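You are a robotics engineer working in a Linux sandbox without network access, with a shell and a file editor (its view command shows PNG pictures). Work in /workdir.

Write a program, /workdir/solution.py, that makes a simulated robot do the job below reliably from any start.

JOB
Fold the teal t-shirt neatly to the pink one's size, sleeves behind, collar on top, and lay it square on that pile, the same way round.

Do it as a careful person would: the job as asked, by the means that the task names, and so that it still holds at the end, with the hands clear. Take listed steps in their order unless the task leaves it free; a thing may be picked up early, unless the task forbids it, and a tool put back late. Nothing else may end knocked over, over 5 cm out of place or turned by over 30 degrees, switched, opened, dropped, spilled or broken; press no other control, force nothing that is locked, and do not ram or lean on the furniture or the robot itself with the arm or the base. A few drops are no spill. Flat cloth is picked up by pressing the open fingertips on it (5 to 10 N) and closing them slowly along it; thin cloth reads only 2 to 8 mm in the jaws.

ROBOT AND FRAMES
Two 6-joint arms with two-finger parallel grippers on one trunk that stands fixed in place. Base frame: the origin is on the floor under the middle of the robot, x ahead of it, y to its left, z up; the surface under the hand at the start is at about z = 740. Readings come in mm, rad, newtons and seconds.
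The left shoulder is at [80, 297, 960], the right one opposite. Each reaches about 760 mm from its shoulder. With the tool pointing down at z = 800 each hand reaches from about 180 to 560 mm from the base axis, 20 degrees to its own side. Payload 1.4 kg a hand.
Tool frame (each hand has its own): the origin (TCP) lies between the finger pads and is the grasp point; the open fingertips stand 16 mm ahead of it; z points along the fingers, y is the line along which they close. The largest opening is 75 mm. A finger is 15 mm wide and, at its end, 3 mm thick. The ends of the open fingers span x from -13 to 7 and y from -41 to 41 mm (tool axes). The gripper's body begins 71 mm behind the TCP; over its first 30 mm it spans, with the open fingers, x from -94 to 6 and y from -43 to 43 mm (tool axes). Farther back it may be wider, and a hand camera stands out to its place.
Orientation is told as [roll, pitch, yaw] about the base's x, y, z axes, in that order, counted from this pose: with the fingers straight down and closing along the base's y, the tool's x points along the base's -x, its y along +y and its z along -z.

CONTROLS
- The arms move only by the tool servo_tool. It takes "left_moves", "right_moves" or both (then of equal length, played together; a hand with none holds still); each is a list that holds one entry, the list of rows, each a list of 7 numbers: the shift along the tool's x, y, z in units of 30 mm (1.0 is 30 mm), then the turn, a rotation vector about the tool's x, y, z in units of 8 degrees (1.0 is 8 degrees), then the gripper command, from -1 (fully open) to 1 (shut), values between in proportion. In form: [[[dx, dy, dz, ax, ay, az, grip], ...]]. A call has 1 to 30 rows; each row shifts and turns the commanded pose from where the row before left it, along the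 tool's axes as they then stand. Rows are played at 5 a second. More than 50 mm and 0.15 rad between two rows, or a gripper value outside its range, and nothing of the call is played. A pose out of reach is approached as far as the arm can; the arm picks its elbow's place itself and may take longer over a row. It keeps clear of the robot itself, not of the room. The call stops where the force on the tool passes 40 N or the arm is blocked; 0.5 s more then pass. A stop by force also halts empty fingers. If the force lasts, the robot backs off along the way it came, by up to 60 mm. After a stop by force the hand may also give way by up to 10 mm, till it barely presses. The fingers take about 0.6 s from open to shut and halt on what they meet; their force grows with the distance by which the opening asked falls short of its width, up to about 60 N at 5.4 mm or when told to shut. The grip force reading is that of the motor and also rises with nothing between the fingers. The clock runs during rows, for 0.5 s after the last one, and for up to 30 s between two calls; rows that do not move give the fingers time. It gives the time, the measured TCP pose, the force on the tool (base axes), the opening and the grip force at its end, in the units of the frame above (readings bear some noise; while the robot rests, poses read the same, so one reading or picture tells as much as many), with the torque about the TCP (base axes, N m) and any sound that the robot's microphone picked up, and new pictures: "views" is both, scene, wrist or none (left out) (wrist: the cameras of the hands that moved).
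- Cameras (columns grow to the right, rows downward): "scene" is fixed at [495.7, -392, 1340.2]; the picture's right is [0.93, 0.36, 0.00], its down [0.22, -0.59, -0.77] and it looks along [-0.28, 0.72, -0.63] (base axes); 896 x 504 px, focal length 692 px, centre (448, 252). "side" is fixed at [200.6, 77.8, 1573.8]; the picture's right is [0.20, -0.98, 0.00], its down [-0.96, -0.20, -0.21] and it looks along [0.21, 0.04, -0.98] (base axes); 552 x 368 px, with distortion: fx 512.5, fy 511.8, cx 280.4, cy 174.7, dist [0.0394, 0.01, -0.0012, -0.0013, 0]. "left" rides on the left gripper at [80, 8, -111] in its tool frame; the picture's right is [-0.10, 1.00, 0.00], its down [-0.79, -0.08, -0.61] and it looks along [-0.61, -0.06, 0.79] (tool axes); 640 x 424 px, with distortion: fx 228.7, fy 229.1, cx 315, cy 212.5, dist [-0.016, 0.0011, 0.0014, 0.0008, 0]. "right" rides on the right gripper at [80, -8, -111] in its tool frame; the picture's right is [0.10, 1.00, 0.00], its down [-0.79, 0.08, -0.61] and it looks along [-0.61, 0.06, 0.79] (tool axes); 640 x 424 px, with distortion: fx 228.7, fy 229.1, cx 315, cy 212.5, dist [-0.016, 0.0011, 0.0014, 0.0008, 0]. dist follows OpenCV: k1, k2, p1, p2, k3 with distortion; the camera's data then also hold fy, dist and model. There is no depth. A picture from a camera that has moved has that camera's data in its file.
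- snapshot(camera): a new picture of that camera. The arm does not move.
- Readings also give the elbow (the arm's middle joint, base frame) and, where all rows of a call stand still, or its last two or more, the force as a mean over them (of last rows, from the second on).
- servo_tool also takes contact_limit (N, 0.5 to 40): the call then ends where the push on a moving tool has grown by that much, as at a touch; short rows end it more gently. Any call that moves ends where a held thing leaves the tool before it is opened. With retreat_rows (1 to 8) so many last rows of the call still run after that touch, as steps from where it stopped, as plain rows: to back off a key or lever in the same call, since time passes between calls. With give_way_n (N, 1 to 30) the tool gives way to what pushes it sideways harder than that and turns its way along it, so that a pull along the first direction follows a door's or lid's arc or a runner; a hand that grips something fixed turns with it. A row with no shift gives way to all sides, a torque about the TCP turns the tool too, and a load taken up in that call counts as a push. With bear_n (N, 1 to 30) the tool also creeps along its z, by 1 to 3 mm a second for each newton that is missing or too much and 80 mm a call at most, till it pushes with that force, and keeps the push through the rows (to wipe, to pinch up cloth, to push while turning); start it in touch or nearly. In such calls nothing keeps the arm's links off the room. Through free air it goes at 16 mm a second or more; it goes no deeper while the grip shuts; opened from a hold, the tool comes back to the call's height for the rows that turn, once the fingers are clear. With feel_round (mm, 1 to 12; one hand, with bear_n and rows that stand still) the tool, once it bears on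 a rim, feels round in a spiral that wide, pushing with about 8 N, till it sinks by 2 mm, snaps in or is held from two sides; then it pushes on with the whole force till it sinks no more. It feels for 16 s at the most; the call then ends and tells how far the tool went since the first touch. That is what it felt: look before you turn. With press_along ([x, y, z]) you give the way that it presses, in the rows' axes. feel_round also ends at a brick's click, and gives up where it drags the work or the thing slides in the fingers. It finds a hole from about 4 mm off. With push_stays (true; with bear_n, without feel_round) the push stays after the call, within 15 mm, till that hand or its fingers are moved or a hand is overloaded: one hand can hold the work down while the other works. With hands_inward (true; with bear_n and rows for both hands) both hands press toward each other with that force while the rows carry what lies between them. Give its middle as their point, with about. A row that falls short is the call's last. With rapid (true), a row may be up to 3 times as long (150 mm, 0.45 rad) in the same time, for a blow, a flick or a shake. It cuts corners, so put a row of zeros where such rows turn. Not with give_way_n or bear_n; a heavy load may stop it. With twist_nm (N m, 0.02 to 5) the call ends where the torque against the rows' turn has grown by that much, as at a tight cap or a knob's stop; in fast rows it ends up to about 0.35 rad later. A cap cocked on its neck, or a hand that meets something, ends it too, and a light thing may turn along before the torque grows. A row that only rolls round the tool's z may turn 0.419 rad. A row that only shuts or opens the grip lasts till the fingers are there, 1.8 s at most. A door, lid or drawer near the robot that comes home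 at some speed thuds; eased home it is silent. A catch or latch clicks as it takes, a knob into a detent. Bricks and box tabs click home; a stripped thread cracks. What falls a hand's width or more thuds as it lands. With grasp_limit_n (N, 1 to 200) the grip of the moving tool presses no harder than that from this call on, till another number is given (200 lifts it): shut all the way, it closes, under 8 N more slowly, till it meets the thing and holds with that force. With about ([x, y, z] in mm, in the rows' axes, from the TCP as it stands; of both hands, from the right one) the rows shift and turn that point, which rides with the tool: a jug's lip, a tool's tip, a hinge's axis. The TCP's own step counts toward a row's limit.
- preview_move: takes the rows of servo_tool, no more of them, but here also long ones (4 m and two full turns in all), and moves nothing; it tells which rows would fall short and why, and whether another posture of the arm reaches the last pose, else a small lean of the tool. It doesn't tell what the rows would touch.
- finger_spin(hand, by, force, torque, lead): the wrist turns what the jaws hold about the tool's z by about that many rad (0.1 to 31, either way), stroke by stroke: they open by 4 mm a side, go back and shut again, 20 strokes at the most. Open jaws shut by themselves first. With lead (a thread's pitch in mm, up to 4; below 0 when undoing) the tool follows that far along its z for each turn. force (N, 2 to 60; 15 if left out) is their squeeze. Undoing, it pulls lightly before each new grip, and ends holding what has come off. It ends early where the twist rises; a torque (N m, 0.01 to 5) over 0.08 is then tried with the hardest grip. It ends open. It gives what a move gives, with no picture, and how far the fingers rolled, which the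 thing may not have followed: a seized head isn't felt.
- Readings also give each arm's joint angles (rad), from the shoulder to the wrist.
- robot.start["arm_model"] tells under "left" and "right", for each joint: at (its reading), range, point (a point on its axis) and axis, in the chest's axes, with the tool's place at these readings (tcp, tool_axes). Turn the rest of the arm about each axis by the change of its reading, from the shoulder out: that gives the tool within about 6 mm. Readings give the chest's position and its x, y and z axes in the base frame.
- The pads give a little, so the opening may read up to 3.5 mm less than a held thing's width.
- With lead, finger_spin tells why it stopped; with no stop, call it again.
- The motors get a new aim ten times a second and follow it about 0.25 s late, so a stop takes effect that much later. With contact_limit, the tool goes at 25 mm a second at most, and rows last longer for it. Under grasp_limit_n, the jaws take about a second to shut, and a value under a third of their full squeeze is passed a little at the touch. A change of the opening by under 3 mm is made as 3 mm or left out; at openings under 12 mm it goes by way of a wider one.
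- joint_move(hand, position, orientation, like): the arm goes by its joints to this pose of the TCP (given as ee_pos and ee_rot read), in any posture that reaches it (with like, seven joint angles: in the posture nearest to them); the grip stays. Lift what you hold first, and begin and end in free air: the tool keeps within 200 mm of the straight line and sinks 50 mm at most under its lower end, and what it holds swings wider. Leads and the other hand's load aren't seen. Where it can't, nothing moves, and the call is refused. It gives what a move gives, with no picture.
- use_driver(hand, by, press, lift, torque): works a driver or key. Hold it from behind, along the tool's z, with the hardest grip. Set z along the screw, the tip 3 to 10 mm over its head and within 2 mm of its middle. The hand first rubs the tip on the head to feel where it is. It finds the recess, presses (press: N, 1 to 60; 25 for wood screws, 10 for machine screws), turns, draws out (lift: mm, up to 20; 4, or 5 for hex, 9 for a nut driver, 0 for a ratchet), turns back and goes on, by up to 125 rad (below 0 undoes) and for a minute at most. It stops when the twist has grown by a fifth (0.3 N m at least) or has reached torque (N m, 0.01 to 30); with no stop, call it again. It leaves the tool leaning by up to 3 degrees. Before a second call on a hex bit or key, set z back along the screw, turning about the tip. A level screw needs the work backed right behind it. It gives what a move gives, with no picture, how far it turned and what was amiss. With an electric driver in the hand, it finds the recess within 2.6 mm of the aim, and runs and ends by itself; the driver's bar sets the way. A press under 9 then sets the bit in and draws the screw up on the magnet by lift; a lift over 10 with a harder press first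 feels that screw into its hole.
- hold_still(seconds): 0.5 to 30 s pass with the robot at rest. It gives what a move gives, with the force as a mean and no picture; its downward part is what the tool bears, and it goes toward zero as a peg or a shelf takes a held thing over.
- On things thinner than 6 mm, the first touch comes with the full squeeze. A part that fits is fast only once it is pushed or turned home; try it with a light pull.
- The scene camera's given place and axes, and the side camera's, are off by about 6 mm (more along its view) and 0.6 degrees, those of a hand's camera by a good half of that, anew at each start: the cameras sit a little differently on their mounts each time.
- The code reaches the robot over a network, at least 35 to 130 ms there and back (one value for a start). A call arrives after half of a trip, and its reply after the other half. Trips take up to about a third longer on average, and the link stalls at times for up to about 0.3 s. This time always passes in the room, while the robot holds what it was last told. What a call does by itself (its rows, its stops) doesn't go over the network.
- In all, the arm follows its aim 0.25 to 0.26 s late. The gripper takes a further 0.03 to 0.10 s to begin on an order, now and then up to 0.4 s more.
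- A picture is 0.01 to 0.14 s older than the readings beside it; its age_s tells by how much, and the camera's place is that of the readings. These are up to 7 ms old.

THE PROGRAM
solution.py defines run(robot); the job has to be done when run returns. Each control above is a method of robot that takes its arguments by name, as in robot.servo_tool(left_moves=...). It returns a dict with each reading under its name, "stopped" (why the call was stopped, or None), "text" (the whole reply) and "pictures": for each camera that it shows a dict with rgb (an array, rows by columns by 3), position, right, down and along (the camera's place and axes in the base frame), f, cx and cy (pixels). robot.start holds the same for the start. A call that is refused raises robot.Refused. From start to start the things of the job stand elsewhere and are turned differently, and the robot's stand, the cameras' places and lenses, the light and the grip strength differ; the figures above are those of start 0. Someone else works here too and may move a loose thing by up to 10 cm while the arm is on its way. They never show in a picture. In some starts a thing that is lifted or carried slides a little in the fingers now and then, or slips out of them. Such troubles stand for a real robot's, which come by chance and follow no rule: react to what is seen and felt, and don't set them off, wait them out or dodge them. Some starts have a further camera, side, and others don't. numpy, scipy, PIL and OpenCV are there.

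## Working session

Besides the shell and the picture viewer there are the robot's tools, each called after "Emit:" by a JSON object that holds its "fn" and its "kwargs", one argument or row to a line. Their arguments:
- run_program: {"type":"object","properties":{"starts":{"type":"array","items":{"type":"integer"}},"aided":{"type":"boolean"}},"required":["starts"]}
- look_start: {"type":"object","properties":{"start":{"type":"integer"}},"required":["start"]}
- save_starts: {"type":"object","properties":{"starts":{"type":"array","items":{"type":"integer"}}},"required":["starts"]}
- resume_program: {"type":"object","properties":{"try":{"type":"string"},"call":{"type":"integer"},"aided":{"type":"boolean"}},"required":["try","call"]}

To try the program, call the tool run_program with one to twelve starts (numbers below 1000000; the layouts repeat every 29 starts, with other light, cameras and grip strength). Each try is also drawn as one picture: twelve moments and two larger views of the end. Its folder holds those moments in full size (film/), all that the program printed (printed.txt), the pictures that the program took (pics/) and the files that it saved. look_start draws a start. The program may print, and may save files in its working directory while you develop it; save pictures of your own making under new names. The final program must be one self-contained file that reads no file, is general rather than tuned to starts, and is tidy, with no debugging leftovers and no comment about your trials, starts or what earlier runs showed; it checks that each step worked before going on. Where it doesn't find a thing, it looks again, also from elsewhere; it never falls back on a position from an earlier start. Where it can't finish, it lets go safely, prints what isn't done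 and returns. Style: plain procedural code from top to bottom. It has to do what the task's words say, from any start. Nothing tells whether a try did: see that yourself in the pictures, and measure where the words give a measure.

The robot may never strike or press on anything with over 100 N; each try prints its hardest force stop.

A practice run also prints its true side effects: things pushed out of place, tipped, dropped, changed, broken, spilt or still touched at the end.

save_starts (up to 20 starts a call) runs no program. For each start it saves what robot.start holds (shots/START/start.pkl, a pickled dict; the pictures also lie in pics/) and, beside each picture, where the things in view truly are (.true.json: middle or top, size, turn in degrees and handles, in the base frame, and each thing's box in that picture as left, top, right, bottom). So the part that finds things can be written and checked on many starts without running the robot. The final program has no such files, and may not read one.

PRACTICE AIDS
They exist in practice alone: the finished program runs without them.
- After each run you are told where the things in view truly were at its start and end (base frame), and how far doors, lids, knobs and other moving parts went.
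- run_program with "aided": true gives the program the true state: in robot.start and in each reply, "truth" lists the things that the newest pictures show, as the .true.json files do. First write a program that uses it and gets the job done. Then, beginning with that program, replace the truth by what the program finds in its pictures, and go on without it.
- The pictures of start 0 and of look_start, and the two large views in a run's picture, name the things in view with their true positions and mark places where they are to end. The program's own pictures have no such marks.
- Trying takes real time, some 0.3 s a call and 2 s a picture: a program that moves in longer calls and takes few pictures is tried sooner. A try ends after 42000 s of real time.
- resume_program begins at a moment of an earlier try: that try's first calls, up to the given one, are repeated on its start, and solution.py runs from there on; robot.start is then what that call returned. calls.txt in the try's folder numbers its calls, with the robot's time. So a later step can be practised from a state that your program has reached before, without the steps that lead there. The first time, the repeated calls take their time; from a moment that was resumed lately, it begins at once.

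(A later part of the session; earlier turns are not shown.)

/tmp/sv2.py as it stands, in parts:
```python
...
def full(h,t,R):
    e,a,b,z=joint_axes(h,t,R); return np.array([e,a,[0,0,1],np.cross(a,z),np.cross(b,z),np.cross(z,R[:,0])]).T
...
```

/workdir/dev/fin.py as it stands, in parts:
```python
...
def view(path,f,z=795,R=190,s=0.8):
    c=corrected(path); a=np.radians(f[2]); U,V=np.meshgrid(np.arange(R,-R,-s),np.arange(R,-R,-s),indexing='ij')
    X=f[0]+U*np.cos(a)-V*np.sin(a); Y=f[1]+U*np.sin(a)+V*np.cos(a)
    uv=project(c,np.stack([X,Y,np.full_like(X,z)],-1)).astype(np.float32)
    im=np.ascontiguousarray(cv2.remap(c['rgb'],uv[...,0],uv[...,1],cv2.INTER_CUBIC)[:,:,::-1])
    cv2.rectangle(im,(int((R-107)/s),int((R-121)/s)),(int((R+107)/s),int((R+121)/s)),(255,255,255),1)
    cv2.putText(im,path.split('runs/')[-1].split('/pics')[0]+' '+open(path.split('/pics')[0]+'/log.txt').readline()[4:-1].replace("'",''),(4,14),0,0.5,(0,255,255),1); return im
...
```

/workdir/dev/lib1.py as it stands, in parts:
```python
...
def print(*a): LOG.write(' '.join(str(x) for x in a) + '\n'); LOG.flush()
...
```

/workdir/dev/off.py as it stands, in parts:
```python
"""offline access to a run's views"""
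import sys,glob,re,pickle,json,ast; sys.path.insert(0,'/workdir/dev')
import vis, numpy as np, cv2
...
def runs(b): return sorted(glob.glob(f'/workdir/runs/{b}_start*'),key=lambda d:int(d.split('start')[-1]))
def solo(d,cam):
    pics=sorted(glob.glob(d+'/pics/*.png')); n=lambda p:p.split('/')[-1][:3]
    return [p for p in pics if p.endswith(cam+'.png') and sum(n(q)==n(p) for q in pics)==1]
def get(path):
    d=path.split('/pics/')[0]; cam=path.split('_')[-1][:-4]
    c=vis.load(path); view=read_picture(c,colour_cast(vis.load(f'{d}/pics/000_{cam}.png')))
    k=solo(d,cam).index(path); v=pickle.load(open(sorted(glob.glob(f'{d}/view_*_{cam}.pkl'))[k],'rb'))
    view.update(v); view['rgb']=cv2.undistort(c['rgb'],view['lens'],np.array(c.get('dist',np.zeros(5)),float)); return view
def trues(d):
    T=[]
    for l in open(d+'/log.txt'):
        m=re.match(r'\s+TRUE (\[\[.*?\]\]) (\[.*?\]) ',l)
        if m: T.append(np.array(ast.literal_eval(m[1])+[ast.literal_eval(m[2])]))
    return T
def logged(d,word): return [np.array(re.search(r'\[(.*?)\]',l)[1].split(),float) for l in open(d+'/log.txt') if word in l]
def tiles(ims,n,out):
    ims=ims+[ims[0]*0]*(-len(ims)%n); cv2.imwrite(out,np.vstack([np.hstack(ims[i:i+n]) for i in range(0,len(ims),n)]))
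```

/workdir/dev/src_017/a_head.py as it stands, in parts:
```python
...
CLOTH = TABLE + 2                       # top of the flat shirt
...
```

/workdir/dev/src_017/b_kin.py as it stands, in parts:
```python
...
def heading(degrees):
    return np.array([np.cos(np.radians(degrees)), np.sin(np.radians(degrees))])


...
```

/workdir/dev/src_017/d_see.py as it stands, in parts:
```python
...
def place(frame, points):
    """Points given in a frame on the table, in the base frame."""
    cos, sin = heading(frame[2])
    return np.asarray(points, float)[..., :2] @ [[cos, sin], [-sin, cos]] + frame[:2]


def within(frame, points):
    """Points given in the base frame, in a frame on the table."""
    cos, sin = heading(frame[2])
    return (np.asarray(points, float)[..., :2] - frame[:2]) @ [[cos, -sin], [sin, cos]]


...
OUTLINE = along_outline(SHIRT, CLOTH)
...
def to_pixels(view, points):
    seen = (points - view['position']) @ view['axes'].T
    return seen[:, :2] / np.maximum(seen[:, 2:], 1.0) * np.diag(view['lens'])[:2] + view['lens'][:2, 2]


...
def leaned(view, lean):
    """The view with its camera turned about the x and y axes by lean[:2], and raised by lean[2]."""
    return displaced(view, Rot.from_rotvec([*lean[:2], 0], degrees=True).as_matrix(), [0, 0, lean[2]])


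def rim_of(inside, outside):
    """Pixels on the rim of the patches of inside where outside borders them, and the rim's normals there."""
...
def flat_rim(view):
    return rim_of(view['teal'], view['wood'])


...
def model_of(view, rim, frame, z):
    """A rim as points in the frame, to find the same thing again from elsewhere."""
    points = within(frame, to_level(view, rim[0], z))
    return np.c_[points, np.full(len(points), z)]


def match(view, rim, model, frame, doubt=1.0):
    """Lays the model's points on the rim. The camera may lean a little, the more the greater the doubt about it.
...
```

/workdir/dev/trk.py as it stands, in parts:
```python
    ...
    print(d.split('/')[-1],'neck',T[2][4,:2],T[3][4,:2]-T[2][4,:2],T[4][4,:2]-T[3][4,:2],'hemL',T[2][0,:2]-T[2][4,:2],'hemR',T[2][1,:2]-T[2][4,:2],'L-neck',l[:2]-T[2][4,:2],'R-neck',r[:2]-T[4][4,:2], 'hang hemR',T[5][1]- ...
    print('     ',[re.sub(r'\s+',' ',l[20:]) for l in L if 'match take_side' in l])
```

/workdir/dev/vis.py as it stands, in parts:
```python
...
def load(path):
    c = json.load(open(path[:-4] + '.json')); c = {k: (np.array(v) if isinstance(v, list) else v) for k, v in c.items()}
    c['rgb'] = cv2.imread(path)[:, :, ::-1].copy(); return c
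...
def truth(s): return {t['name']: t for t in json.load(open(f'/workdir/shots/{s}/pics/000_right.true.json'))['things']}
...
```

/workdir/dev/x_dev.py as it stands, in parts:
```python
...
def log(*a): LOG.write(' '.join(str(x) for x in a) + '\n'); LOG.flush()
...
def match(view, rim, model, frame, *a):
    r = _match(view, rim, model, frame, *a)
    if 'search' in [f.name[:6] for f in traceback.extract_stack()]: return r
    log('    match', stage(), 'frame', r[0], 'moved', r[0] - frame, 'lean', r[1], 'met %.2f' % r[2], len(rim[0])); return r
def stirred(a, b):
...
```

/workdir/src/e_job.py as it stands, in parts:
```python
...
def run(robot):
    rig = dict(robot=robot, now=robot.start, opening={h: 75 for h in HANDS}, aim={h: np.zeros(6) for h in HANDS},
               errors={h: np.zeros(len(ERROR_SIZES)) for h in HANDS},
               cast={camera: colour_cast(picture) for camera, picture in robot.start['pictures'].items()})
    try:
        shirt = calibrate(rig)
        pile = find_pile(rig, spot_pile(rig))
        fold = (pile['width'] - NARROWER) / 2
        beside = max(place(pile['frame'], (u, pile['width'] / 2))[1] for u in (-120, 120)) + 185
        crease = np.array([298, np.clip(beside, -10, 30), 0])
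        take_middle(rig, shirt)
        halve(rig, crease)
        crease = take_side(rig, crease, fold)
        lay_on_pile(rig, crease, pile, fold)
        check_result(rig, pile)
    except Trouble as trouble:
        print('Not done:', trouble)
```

View /tmp/a.png

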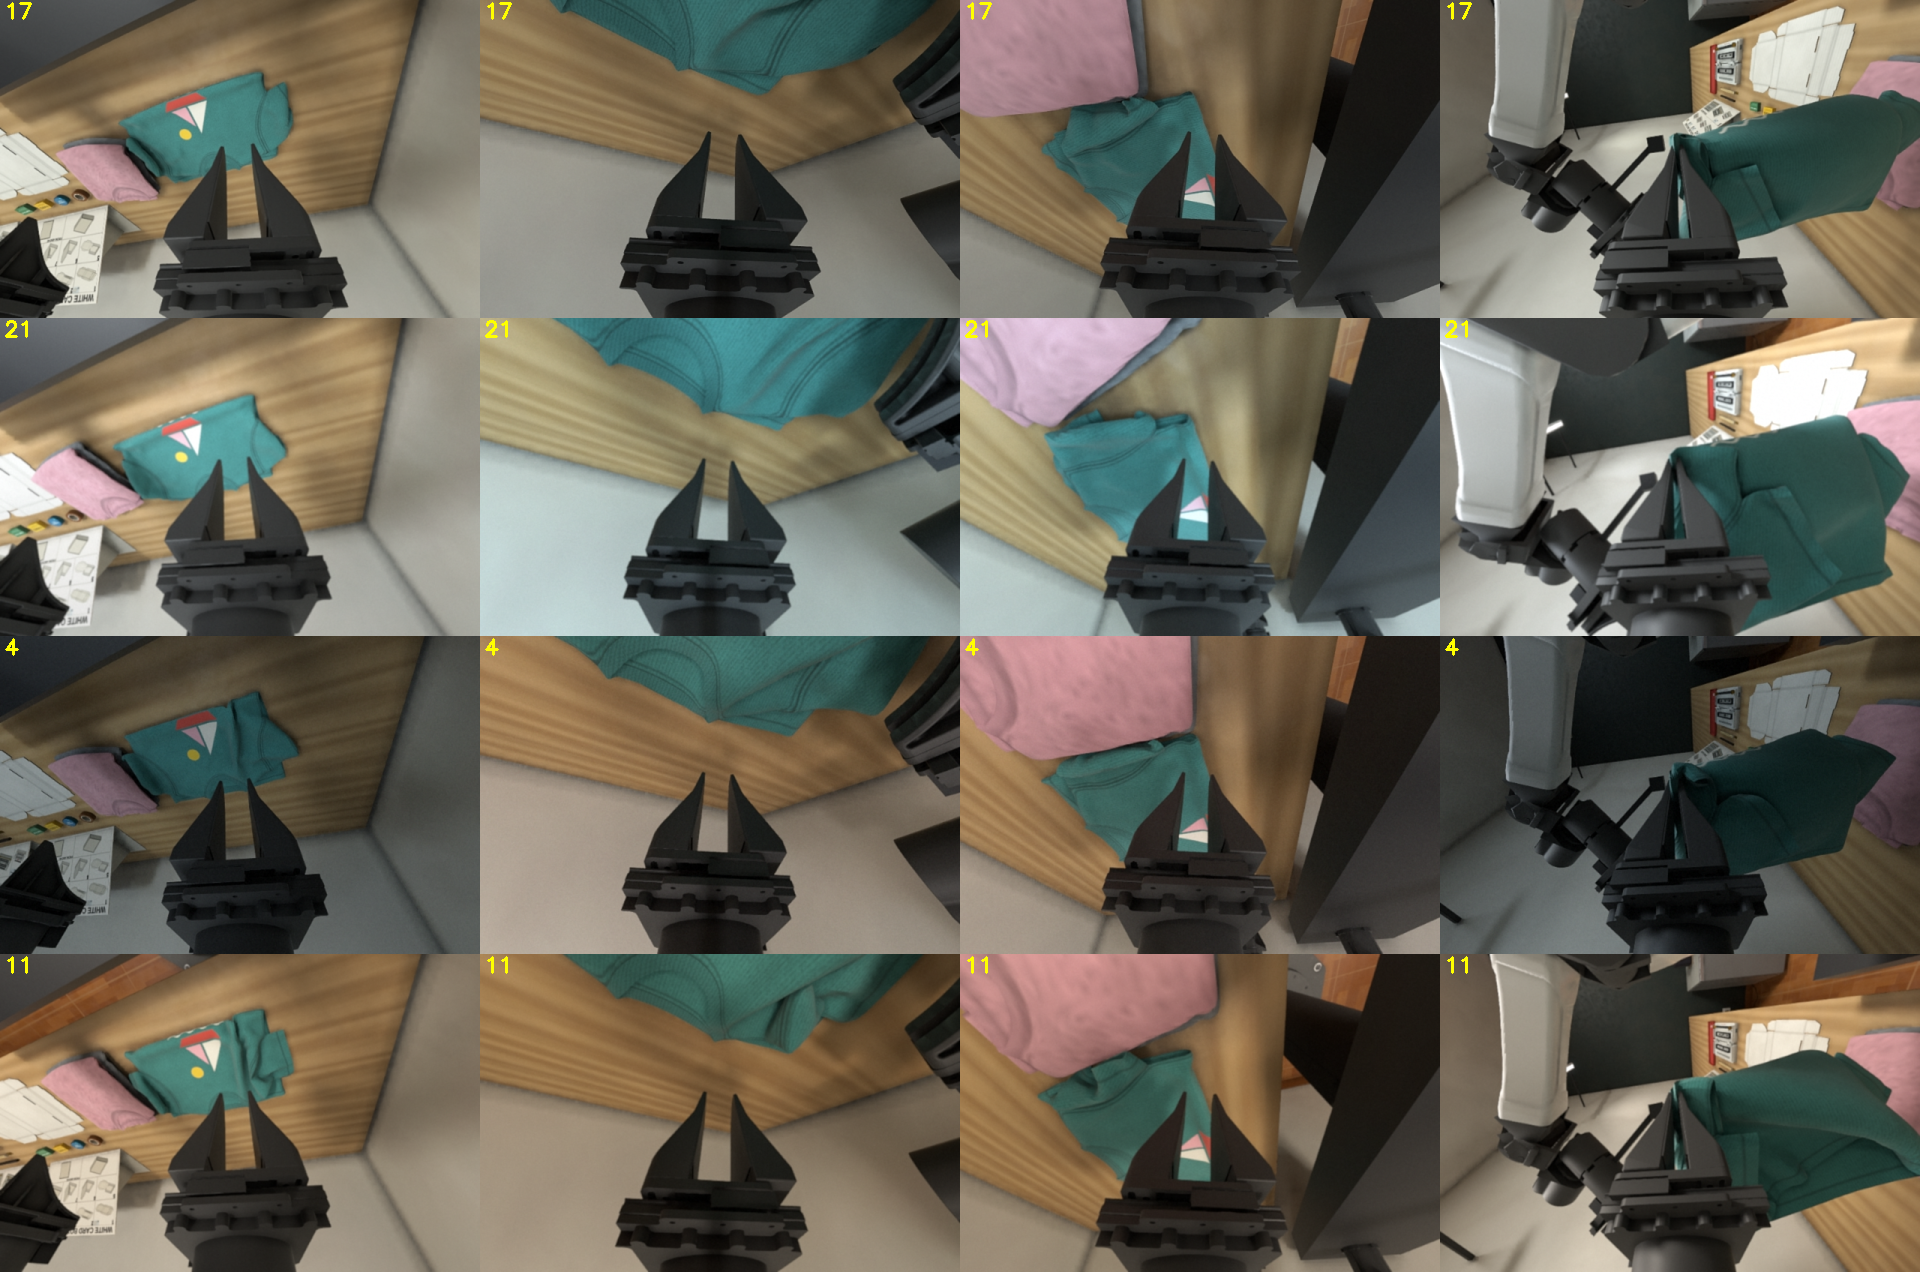

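```bash
cd /workdir; for d in runs/017_start*; do echo -n "$d "; grep TRUE $d/log.txt | tail -1; done; python3 dev/fin.py 017; python3 - <<'E'
import json,glob
f=sorted(glob.glob('/workdir/shots/0/pics/*.true.json')+glob.glob('/workdir/shots/0/*.true.json'))
print(f[:5]); 
for t in json.load(open(f[0])):
    if isinstance(t,dict) and ('teal' in t['name'] or 'pink' in t['name']): print(t)
E
```

```text
runs/017_start1    TRUE [[439, -279, 785], [417, -361, 783], [307, -313, 782], [372, -350, 784]] [432.0, -338.0, 784.0] 822.0 wall 3169
runs/017_start11    TRUE [[468, -245, 783], [409, -276, 783], [358, -276, 782], [423, -259, 783]] [487.0, -277.0, 786.0] 816.0 wall 3368
runs/017_start12    TRUE [[432, -248, 782], [415, -318, 783], [317, -263, 782], [353, -314, 795]] [423.0, -271.0, 791.0] 821.0 wall 3083
runs/017_start13    TRUE [[594, -188, 783], [591, -295, 783], [518, -250, 782], [522, -294, 802]] [614.0, -272.0, 786.0] 830.0 wall 3140
runs/017_start17    TRUE [[546, -226, 776], [499, -292, 788], [401, -238, 782], [458, -314, 792]] [513.0, -362.0, 787.0] 837.0 wall 3112
runs/017_start2    TRUE [[459, -249, 782], [446, -352, 783], [349, -299, 783], [398, -342, 788]] [460.0, -318.0, 786.0] 832.0 wall 3208
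runs/017_start21    TRUE [[501, -248, 779], [491, -329, 783], [388, -309, 782], [439, -346, 786]] [512.0, -305.0, 791.0] 828.0 wall 3126
runs/017_start22    TRUE [[428, -224, 783], [425, -333, 783], [330, -293, 782], [369, -317, 790]] [443.0, -301.0, 787.0] 820.0 wall 3142
runs/017_start27    TRUE [[567, -235, 783], [560, -338, 783], [459, -268, 782], [485, -315, 788]] [576.0, -292.0, 786.0] 828.0 wall 3078
runs/017_start4    TRUE [[494, -256, 783], [456, -333, 783], [345, -281, 782], [384, -321, 788]] [488.0, -311.0, 788.0] 825.0 wall 3394
runs/017_start7    TRUE [[502, -274, 783], [471, -361, 783], [368, -319, 782], [423, -360, 784]] [499.0, -348.0, 788.0] 824.0 wall 2979
runs/017_start8    TRUE [[510, -205, 783], [485, -279, 783], [402, -246, 782], [413, -281, 796]] [520.0, -250.0, 785.0] 822.0 wall 3333
['/workdir/shots/0/pics/000_left.true.json', '/workdir/shots/0/pics/000_right.true.json', '/workdir/shots/0/pics/000_scene.true.json', '/workdir/shots/0/pics/000_side.true.json']
```

View /tmp/left.png

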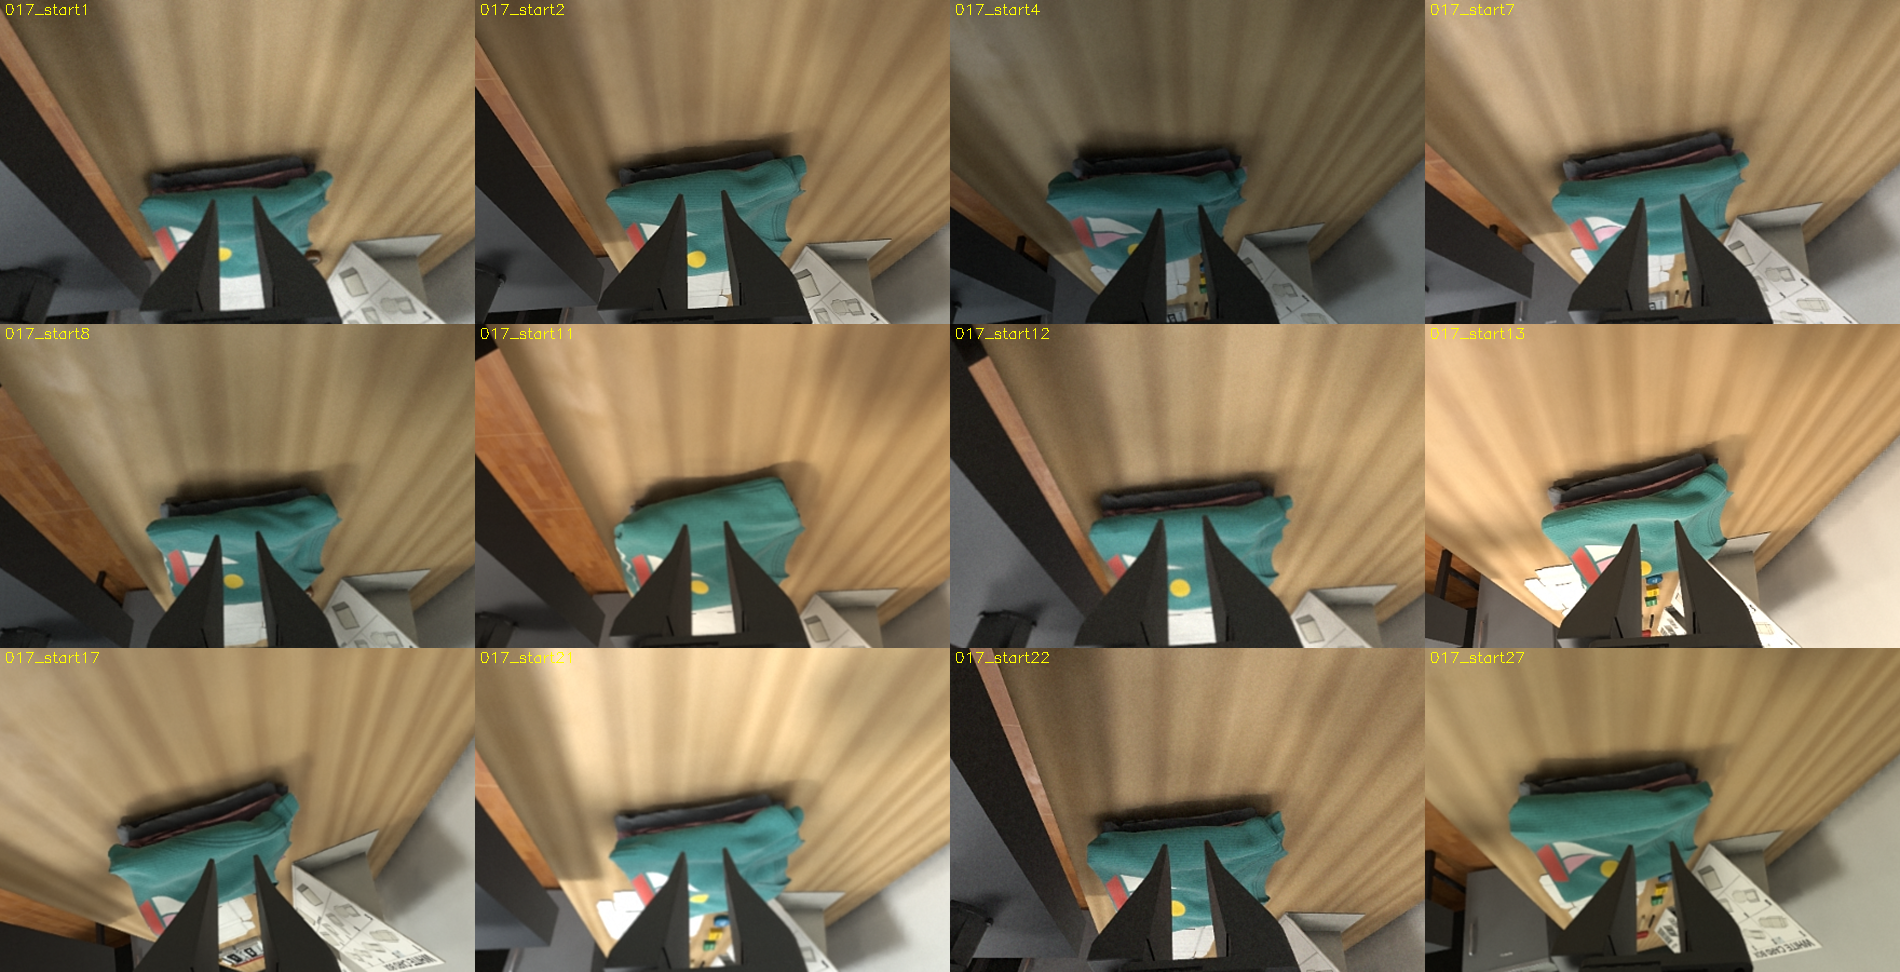

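```bash
cd /workdir; cat > /tmp/p.py <<'E'
import sys; sys.path.insert(0,'/workdir/dev')
from off import *
ims=[]
for s in ('17','22'):
    d=f'/workdir/runs/017_start{s}'
    L=solo(d,'left'); R=solo(d,'right')
    for p in (L[1],L[2],L[6],L[7],R[1],R[2],R[5],R[8]):
        v=get(p); im=np.ascontiguousarray(v['rgb'][:,:,::-1]); 
        im[~v['free']]//=2
        im=cv2.resize(im,(480,318),interpolation=cv2.INTER_AREA); cv2.putText(im,s+p[-14:-4],(4,18),0,0.7,(0,255,255),2); ims.append(im)
tiles(ims,4,'/tmp/a.png')
E
python3 /tmp/p.py
```

```text
(no output)
```

View /tmp/a.png

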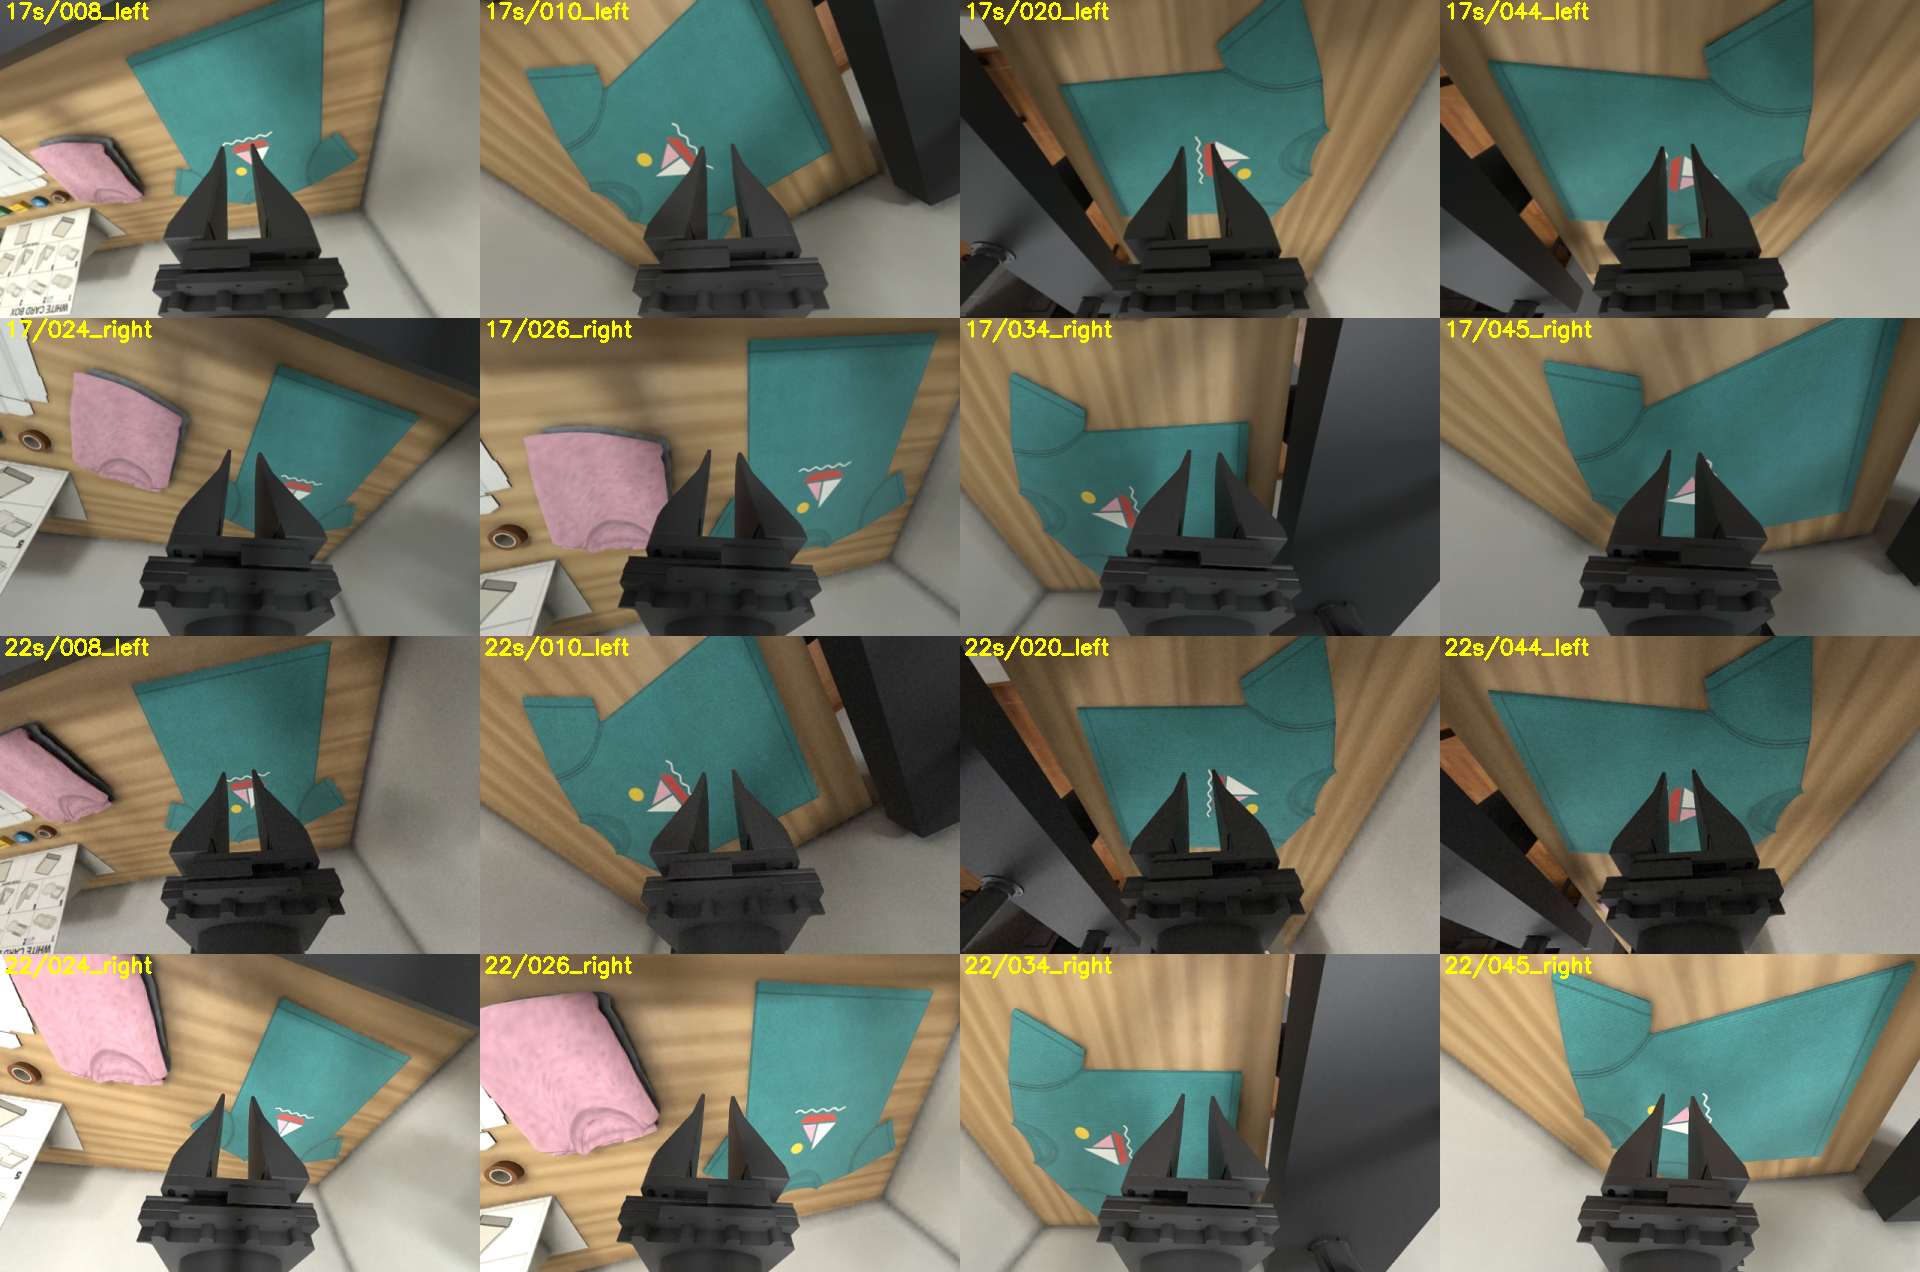

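```bash
cd /workdir; cat > /tmp/p.py <<'E'
import sys; sys.path.insert(0,'/workdir/dev')
from off import *
def print_rim(view):
    teal=view['teal'].astype(np.uint8)
    rims=cv2.findContours(cv2.morphologyEx(teal,cv2.MORPH_OPEN,np.ones((3,3))),cv2.RETR_EXTERNAL,cv2.CHAIN_APPROX_SIMPLE)[0]
    filled=cv2.fillPoly(np.zeros_like(teal),rims,1)>0
    marks=cv2.morphologyEx((filled&~view['teal']).astype(np.uint8),cv2.MORPH_OPEN,np.ones((3,3)))>0
    return rim_of(marks, view['teal']), marks
ims=[]
for b in ('016','017'):
  for d in runs(b):
    s=d.split('start')[-1]
    shirt=logged(d,'= calibrate')[0]
    R=solo(d,'right'); L=solo(d,'left')
    if len(L)<9: continue
    best=[]
    for p in (R[2],L[2]):
        v=get(p); frame,lean=shirt,np.zeros(3)
        for _ in range(2):
            frame,more,met=match(leaned(v,lean),flat_rim(v),OUTLINE,frame,30); lean+=more
        rim,_=print_rim(v); m=model_of(leaned(v,lean),rim,frame,CLOTH); m=m[(m[:,0]>200)&(m[:,0]<430)&(abs(m[:,1])<100)]
        best.append(m)
    model=best[0]; model=model[model[:,0]>270]+[-250,0,6]
    v=get(L[8]); rim,marks=print_rim(v)
    T=trues(d); crease0=logged(d,'match take_side')[0]
    moved=[np.array(re.search(r'moved \[(.*?)\]',l)[1].split(),float) for l in open(d+'/log.txt') if 'match take_side' in l][0]
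    f,lean,met=match(v,rim,model,crease0-moved,0.3)
    neck=place(f,(484-250,0))
    print(b,s,[len(m) for m in best],best[0][:,:2].min(0),best[0][:,:2].max(0),'old',crease0,'new',f,'met %.2f'%met,'neck err',neck-T[2][4][:2],'old',place(crease0,(231,0))-T[2][4][:2])
    if b=='017':
        im=np.ascontiguousarray(v['rgb'][:,:,::-1]); im=cv2.resize(im,None,fx=2,fy=2,interpolation=cv2.INTER_CUBIC)
        for x,y in rim[0]: cv2.circle(im,(int(2*x+1),int(2*y+1)),1,(255,0,0),-1)
        for x,y in to_pixels(v,np.c_[place(f,model),model[:,2]]): cv2.circle(im,(int(2*x+1),int(2*y+1)),1,(0,0,255),-1)
        for x,y in to_pixels(v,np.c_[place(f,[(0,q) for q in range(-180,181,10)]+[(234,0),(8,105),(195,105)]),np.full(40,748)]): cv2.circle(im,(int(2*x+1),int(2*y+1)),2,(0,255,255),-1)
        im=im[120:520,280:840].copy(); cv2.putText(im,s,(4,18),0,0.7,(0,255,255),2); ims.append(im)
tiles(ims,3,'/tmp/a.png')
E
python3 /tmp/p.py
```

```text
016 1 [222, 58] [234.1 -56.8] [360.   55.8] old [289.4 -22.3   0.6] new [290. -10.   0.] met 0.00 neck err [ 5. -4.] old [  1.4 -13.9]
016 2 [183, 54] [238.5 -57.6] [361.3  56.3] old [285.  -15.5  -0.8] new [290. -10.   0.] met 0.00 neck err [ 7. -9.] old [ -1.  -17.7]
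016 4 [213, 57] [233.3 -57.4] [360.8  55.5] old [288.8   1.1   2.2] new [290.    5.8   0. ] met 0.00 neck err [ 7.  10.8] old [ 2.6 15. ]
016 7 [212, 56] [233.9 -56.3] [360.3  56. ] old [286.8 -19.4   1.4] new [290. -10.   0.] met 0.00 neck err [10. -7.] old [  3.7 -10.8]
016 8 [165, 48] [239.4 -56.2] [360.8  56.2] old [282.5  20.4   0.1] new [290.   27.4   0. ] met 0.00 neck err [ 7.  -1.6] old [-3.5 -8.2]
016 11 [196, 55] [235.3 -58. ] [361.4  56.6] old [290.3   2.9   1.2] new [290.    8.9   0. ] met 0.00 neck err [-6.  -9.1] old [ -8.8 -10.3]
016 12 [222, 63] [233.8 -56.3] [359.4  55.6] old [287.5  -0.9  -0.2] new [290.   -5.8   0. ] met 0.00 neck err [ 5.  -4.8] old [-0.5 -0.7]
016 13 [172, 49] [236. -56.] [362.   56.3] old [285.2  13.8  -1.5] new [290.   14.6   0. ] met 0.00 neck err [ 0.  -9.4] old [ -7.9 -16.2]
016 21 [225, 61] [232.8 -60.5] [360.9  54.9] old [276.9 -16.6   0.5] new [290. -10.   0.] met 0.00 neck err [11. -6.] old [ -5.1 -10.6]
016 27 [161, 50] [236.3 -57.1] [364.5  56.1] old [284.3 -13.7   0.9] new [290. -10.   0.] met 0.00 neck err [ 1. -6.] old [-7.7 -6.1]
017 1 [229, 59] [233.7 -56.2] [360.   55.1] old [293.6 -14.1  -0.9] new [298. -10.   0.] met 0.00 neck err [10. -6.] old [  2.6 -13.7]
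017 2 [193, 54] [234.7 -56.4] [361.7  56.2] old [290.5 -30.    2.6] new [298. -10.   0.] met 0.00 neck err [ 8. -6.] old [ -2.7 -15.5]
017 4 [209, 56] [233.6 -56.8] [361.2  56.4] old [295.6  -3.7  -0.5] new [298.    3.7   0. ] met 0.00 neck err [4.  8.7] old [-1.4 -0.7]
017 7 [211, 56] [234.4 -56.8] [361.  56.] old [295.8 -21.    1.3] new [298. -10.   0.] met 0.00 neck err [ 7. -8.] old [  1.7 -13.8]
017 8 [164, 49] [240.5 -56. ] [361.8  55.7] old [287.1  22.1   1. ] new [298.   26.6   0. ] met 0.00 neck err [7.  2.6] old [-6.9  2.1]
017 11 [200, 55] [235.  -57.7] [361.8  56.3] old [299.    1.    0.4] new [298.   8.   0.] met 0.00 neck err [-8. -7.] old [-10.  -12.4]
017 12 [220, 62] [234.3 -57.3] [359.8  55.4] old [297.5 -14.8   1.3] new [298.   -5.8   0. ] met 0.00 neck err [ 1.  -9.8] old [ -2.6 -13.6]
017 13 [176, 49] [235.4 -55.9] [361.5  56.1] old [297.   33.8   0.5] new [298.   14.9   0. ] met 0.00 neck err [ -4.  -13.1] old [-8.   7.8]
017 17 [188, 55] [234.3 -56.9] [360.8  56.9] old [289.8  30.4   0.1] new [298.    3.9   0. ] met 0.00 neck err [12.  11.9] old [ 0.8 38.8]
017 21 [270, 61] [232.6 -60.1] [360.4  61.9] old [295.1 -21.    1.3] new [298. -10.   0.] met 0.00 neck err [-2. -2.] old [-8.  -7.8]
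017 22 [170, 56] [239.6 -55.9] [360.   55.8] old [293.  -25.4   2.2] new [298. -10.   0.] met 0.00 neck err [ 13. -10.] old [  4.8 -16.5]
017 27 [163, 50] [236.6 -55.8] [364.2  56.3] old [293.8 -12.5   0.7] new [298. -10.   0.] met 0.00 neck err [-2. -8.] old [-9.2 -7.7]
```

View /tmp/a.png

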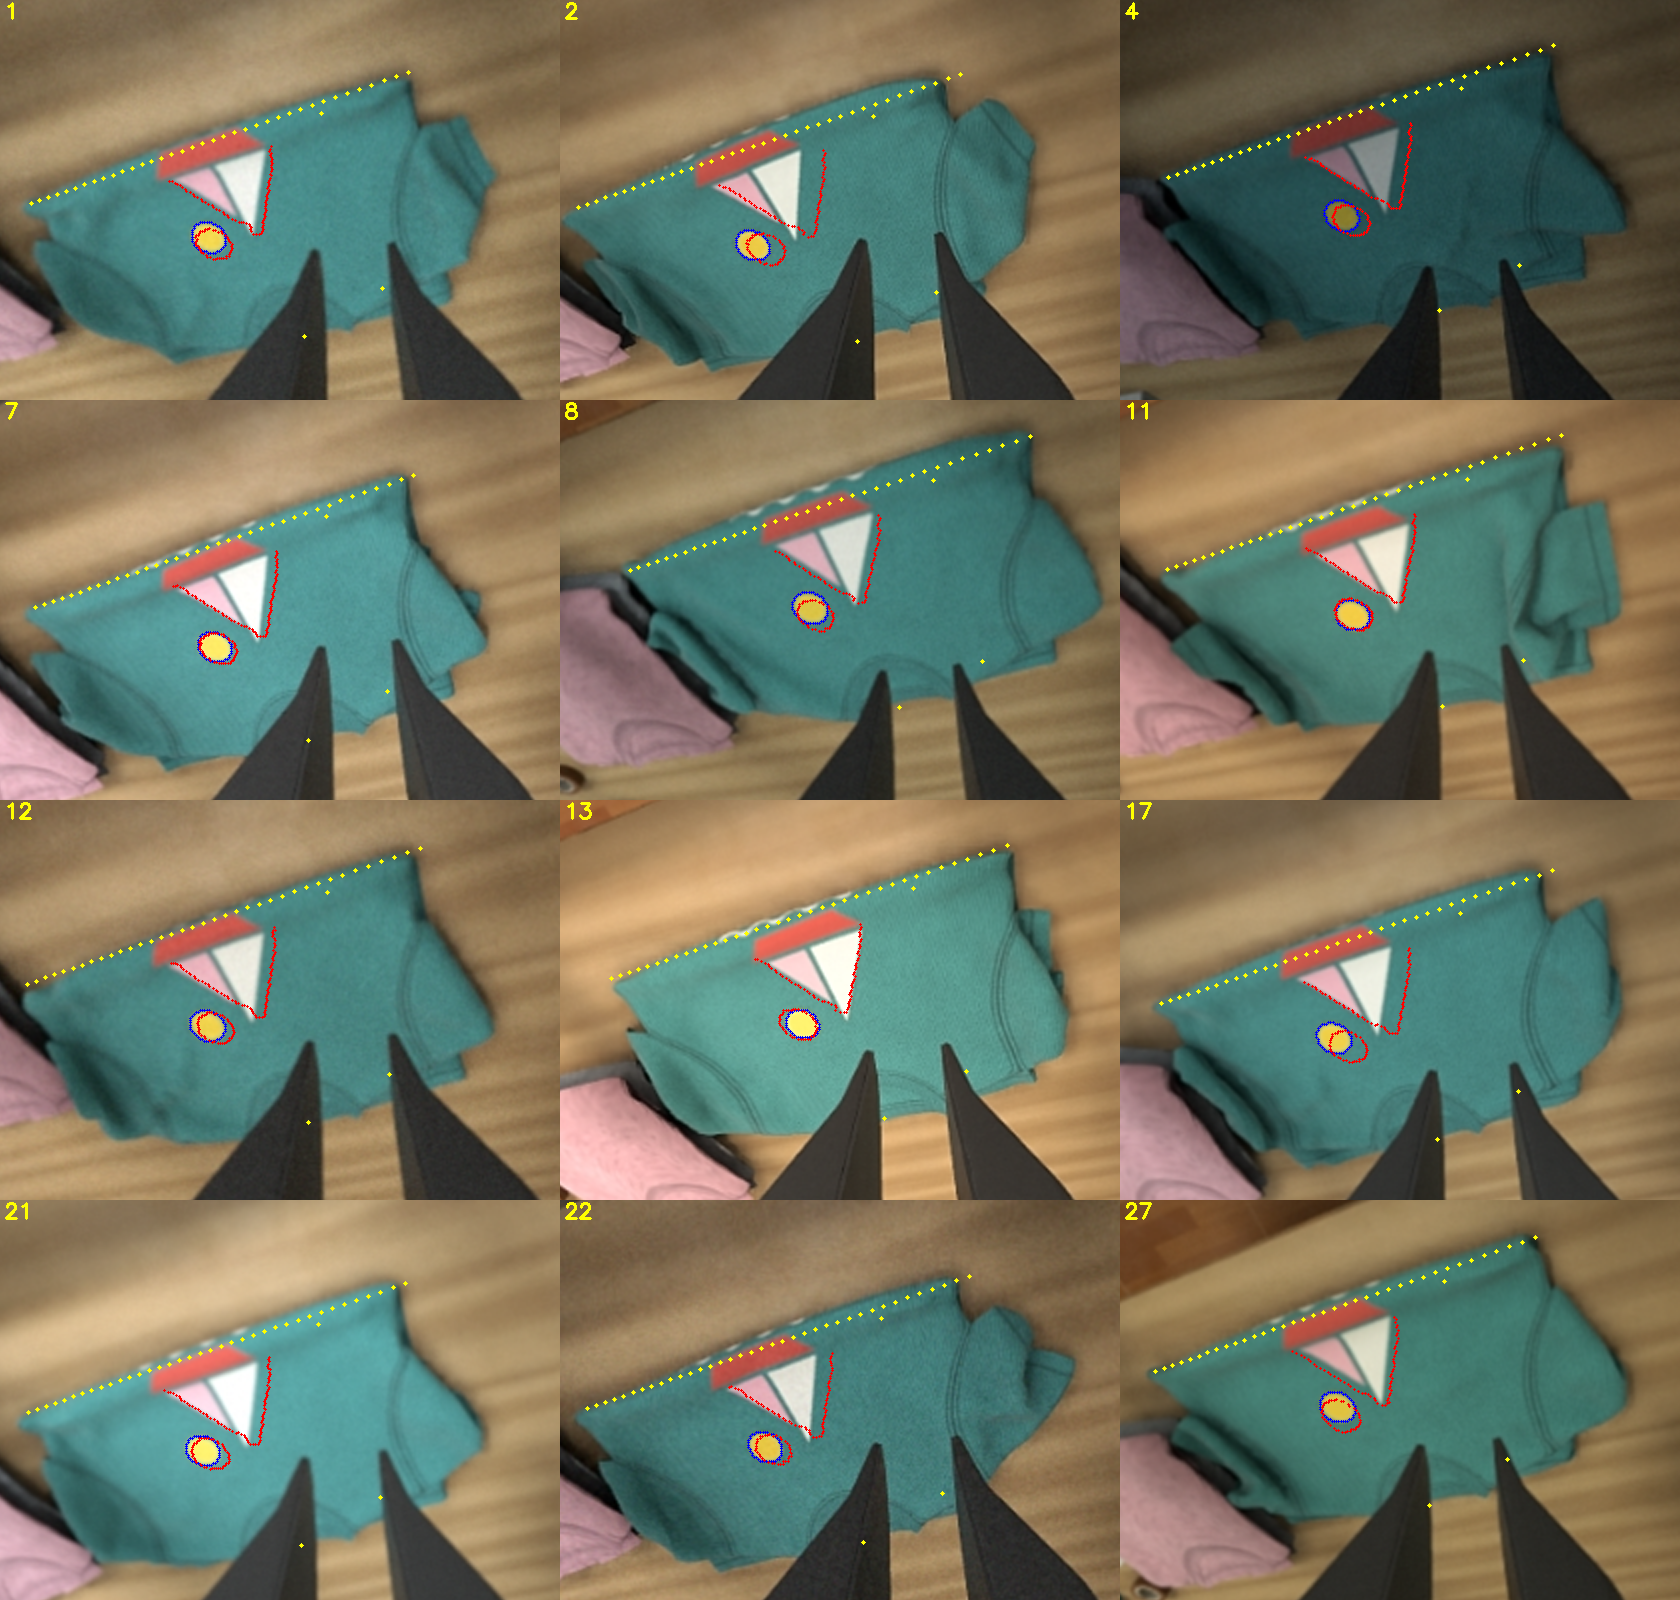

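```bash
cd /workdir; cat > /tmp/p.py <<'E'
import sys; sys.path.insert(0,'/workdir/dev')
from off import *
import vis
CHEST=np.array([272,400,-80,80])
def spread(view,frame,z,box):
    cells=np.moveaxis(np.mgrid[box[0]:box[1]:2,box[2]:box[3]:2],0,-1)
    points=np.c_[place(frame,cells).reshape(-1,2),np.full(cells.size//2,z)]
    return cv2.remap((~view['teal']&view['free']).astype(np.float32),to_pixels(view,points).reshape(cells.shape).astype(np.float32),None,cv2.INTER_LINEAR)
def find_print(tmpl,view,frame,z):
    fits=[]
    for turn in range(-12,13,1):
        f=np.r_[place(frame,(330,0))-330*heading(frame[2]+turn),frame[2]+turn]
        score=cv2.matchTemplate(spread(view,f,z,CHEST+[-120,120,-120,120]),tmpl,cv2.TM_CCOEFF_NORMED)
        fits.append((np.r_[place(f,2*np.array(np.unravel_index(score.argmax(),score.shape))-120),f[2]],score.max()))
    return max(fits,key=lambda f:f[1])
ims=[];tm=[]
for b in ('016','017'):
  for d in runs(b):
    s=d.split('start')[-1]
    shirt=logged(d,'= calibrate')[0]
    R=solo(d,'right'); L=solo(d,'left')
    if len(L)<9: continue
    ts=[]
    for p in R[1:6]+L[1:7]:
        v=get(p); frame,lean=shirt,np.zeros(3)
        for _ in range(2):
            frame,more,met=match(leaned(v,lean),flat_rim(v),OUTLINE,frame,30); lean+=more
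        ts.append(spread(leaned(v,lean),frame,CLOTH,CHEST))
    k=int(np.argmax([t.sum() for t in ts])); tmpl=ts[k]; tm.append(np.vstack([tmpl,np.sort(ts,axis=0)[-2]]))
    v=get(L[8]); T=trues(d); crease0=logged(d,'match take_side')[0]
    moved=[np.array(re.search(r'moved \[(.*?)\]',l)[1].split(),float) for l in open(d+'/log.txt') if 'match take_side' in l][0]
    prior=crease0-moved
    f,met=find_print(tmpl,v,np.r_[place(prior,(-250,0)),0],CLOTH+6)
    line=np.c_[np.zeros(301),np.arange(-150,151),np.full(301,CLOTH+2)]
    c,_,m2=match(v,flat_rim(v),line,np.r_[place(f,(246,0)),f[2]],0.3)
    sun=within(c,place(f,(320,0))); 
    neck=place(c,sun+(484-320,0))
    t0=[x for kk,x in vis.truth(int(s)%29).items() if 'teal' in kk][0]
    print(b,s,k,'flat neck',within(shirt,np.array(t0['neck'])),'| print head %.0f met %.2f'%(f[2],met),'crease',c,'met %.2f'%m2,'crease u %.0f'%(320-sun[0]),'neck err',neck-T[2][4][:2],'L shift',(T[3][4]-T[2][4])[:2],'R',(T[-6][4]-T[-7][4])[:2])
cv2.imwrite('/tmp/a.png',cv2.resize(np.hstack(tm[-12:])*255,None,fx=2,fy=2))
E
python3 /tmp/p.py
```

```text
016 1 10 flat neck [483.4   2.8] | print head 11 met 0.64 crease [289.3 -58.4   1. ] met 0.77 crease u 257 neck err [-3.5 -0.7] L shift [-1.  5.] R [-5. 27.]
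016 2 8 flat neck [484.4  -1.4] | print head -12 met 0.60 crease [398.9  31.4 -26. ] met 0.14 crease u 228 neck err [113.8 -76.4] L shift [-1.  4.] R [-14.  25.]
016 4 6 flat neck [488.  -10.6] | print head 4 met 0.57 crease [287.9  16.2   1.9] met 0.75 crease u 258 neck err [-2.5  7. ] L shift [-3.  5.] R [-5. 34.]
016 7 8 flat neck [480.1  -1.5] | print head 2 met 0.55 crease [286.7 -32.1   1.6] met 0.78 crease u 254 neck err [ 1.9 -3.1] L shift [0. 5.] R [-10.  29.]
016 8 8 flat neck [483.8  -6.7] | print head -8 met 0.48 crease [436.8 112.6 -17.2] met 0.18 crease u 261 neck err [128.1   2. ] L shift [0. 4.] R [-7. 34.]
016 11 6 flat neck [494.5  -5.5] | print head 12 met 0.58 crease [291.9 -61.6   2.3] met 0.82 crease u 314 neck err [-68.7 -65. ] L shift [0. 5.] R [-10.  37.]
016 12 10 flat neck [487.3   7.2] | print head -12 met 0.59 crease [287.2  21.5  -0.5] met 0.70 crease u 347 neck err [-94.6  45.7] L shift [-1.  6.] R [-4. 44.]
016 13 6 flat neck [486.9  -1.9] | print head 12 met 0.54 crease [284.1 -21.4  -1. ] met 0.75 crease u 320 neck err [-76.3 -49.1] L shift [-1.  5.] R [-11.  34.]
016 21 5 flat neck [489.9   1.6] | print head 5 met 0.47 crease [277.1 -29.3   1. ] met 0.76 crease u 253 neck err [-5.1 -3.5] L shift [-2.  5.] R [-8. 30.]
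016 27 8 flat neck [490.   -2.6] | print head 11 met 0.43 crease [ 450.4 -121.2   37.1] met 0.22 crease u 271 neck err [108.6  -3.8] L shift [-1.  5.] R [-8. 41.]
017 1 10 flat neck [483.4   2.7] | print head 9 met 0.63 crease [294.1 -43.    0.3] met 0.76 crease u 257 neck err [-1.3  1.5] L shift [-3.  4.] R [-6. 33.]
017 2 8 flat neck [484.4  -1.5] | print head -12 met 0.62 crease [451.9  -6.  -40.3] met 0.20 crease u 288 neck err [  91.7 -111.4] L shift [-2.  4.] R [-11.  33.]
017 4 6 flat neck [488.  -10.6] | print head 1 met 0.59 crease [295.7  19.7  -1. ] met 0.76 crease u 255 neck err [-3.9 -0.4] L shift [-1.  5.] R [-11.  27.]
017 7 8 flat neck [480.2  -1.7] | print head 2 met 0.56 crease [295.7 -37.    1.6] met 0.77 crease u 251 neck err [ 2.9 -3.9] L shift [-3.  4.] R [-7. 27.]
017 8 8 flat neck [483.8  -6.5] | print head -3 met 0.51 crease [449.7 126.4 -18.5] met 0.13 crease u 278 neck err [123.7  46.7] L shift [-2.  3.] R [-9. 31.]
017 11 6 flat neck [494.5  -5.6] | print head 12 met 0.59 crease [299.9 -66.8   1.3] met 0.80 crease u 314 neck err [-70.6 -65.7] L shift [-1.  4.] R [-12.  33.]
017 12 10 flat neck [487.3   7.2] | print head -12 met 0.60 crease [296.4  23.7   0.9] met 0.70 crease u 346 neck err [-97.4  50.5] L shift [-2.  5.] R [-4. 33.]
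017 13 6 flat neck [487.   -2.1] | print head 12 met 0.52 crease [297.5 -21.2   0.9] met 0.86 crease u 320 neck err [-74.4 -46. ] L shift [-4.  6.] R [-9. 33.]
017 17 0 flat neck [484.2  -9. ] | print head 12 met 0.35 crease [413.3  46.6  31.4] met 0.01 crease u 279 neck err [111.9  90.8] L shift [-4.  9.] R [-3. 33.]
017 21 5 flat neck [489.9   1.6] | print head 3 met 0.47 crease [294.7 -16.    1.3] met 0.77 crease u 253 neck err [-7.8 -3.1] L shift [-4.  5.] R [-8. 35.]
017 22 8 flat neck [474.4   3.4] | print head -12 met 0.57 crease [425.7   0.1 -45.4] met 0.20 crease u 270 neck err [  87.5 -122.3] L shift [-3.  6.] R [-11.  38.]
017 27 8 flat neck [490.   -2.5] | print head 12 met 0.43 crease [ 453.6 -118.    34.5] met 0.19 crease u 264 neck err [110.8  -5.7] L shift [-3.  4.] R [-9. 32.][ WARN:0@52.568] global loadsave.cpp:1063 imwrite_ Unsupported depth image for selected encoder is fallbacked to CV_8U.
```

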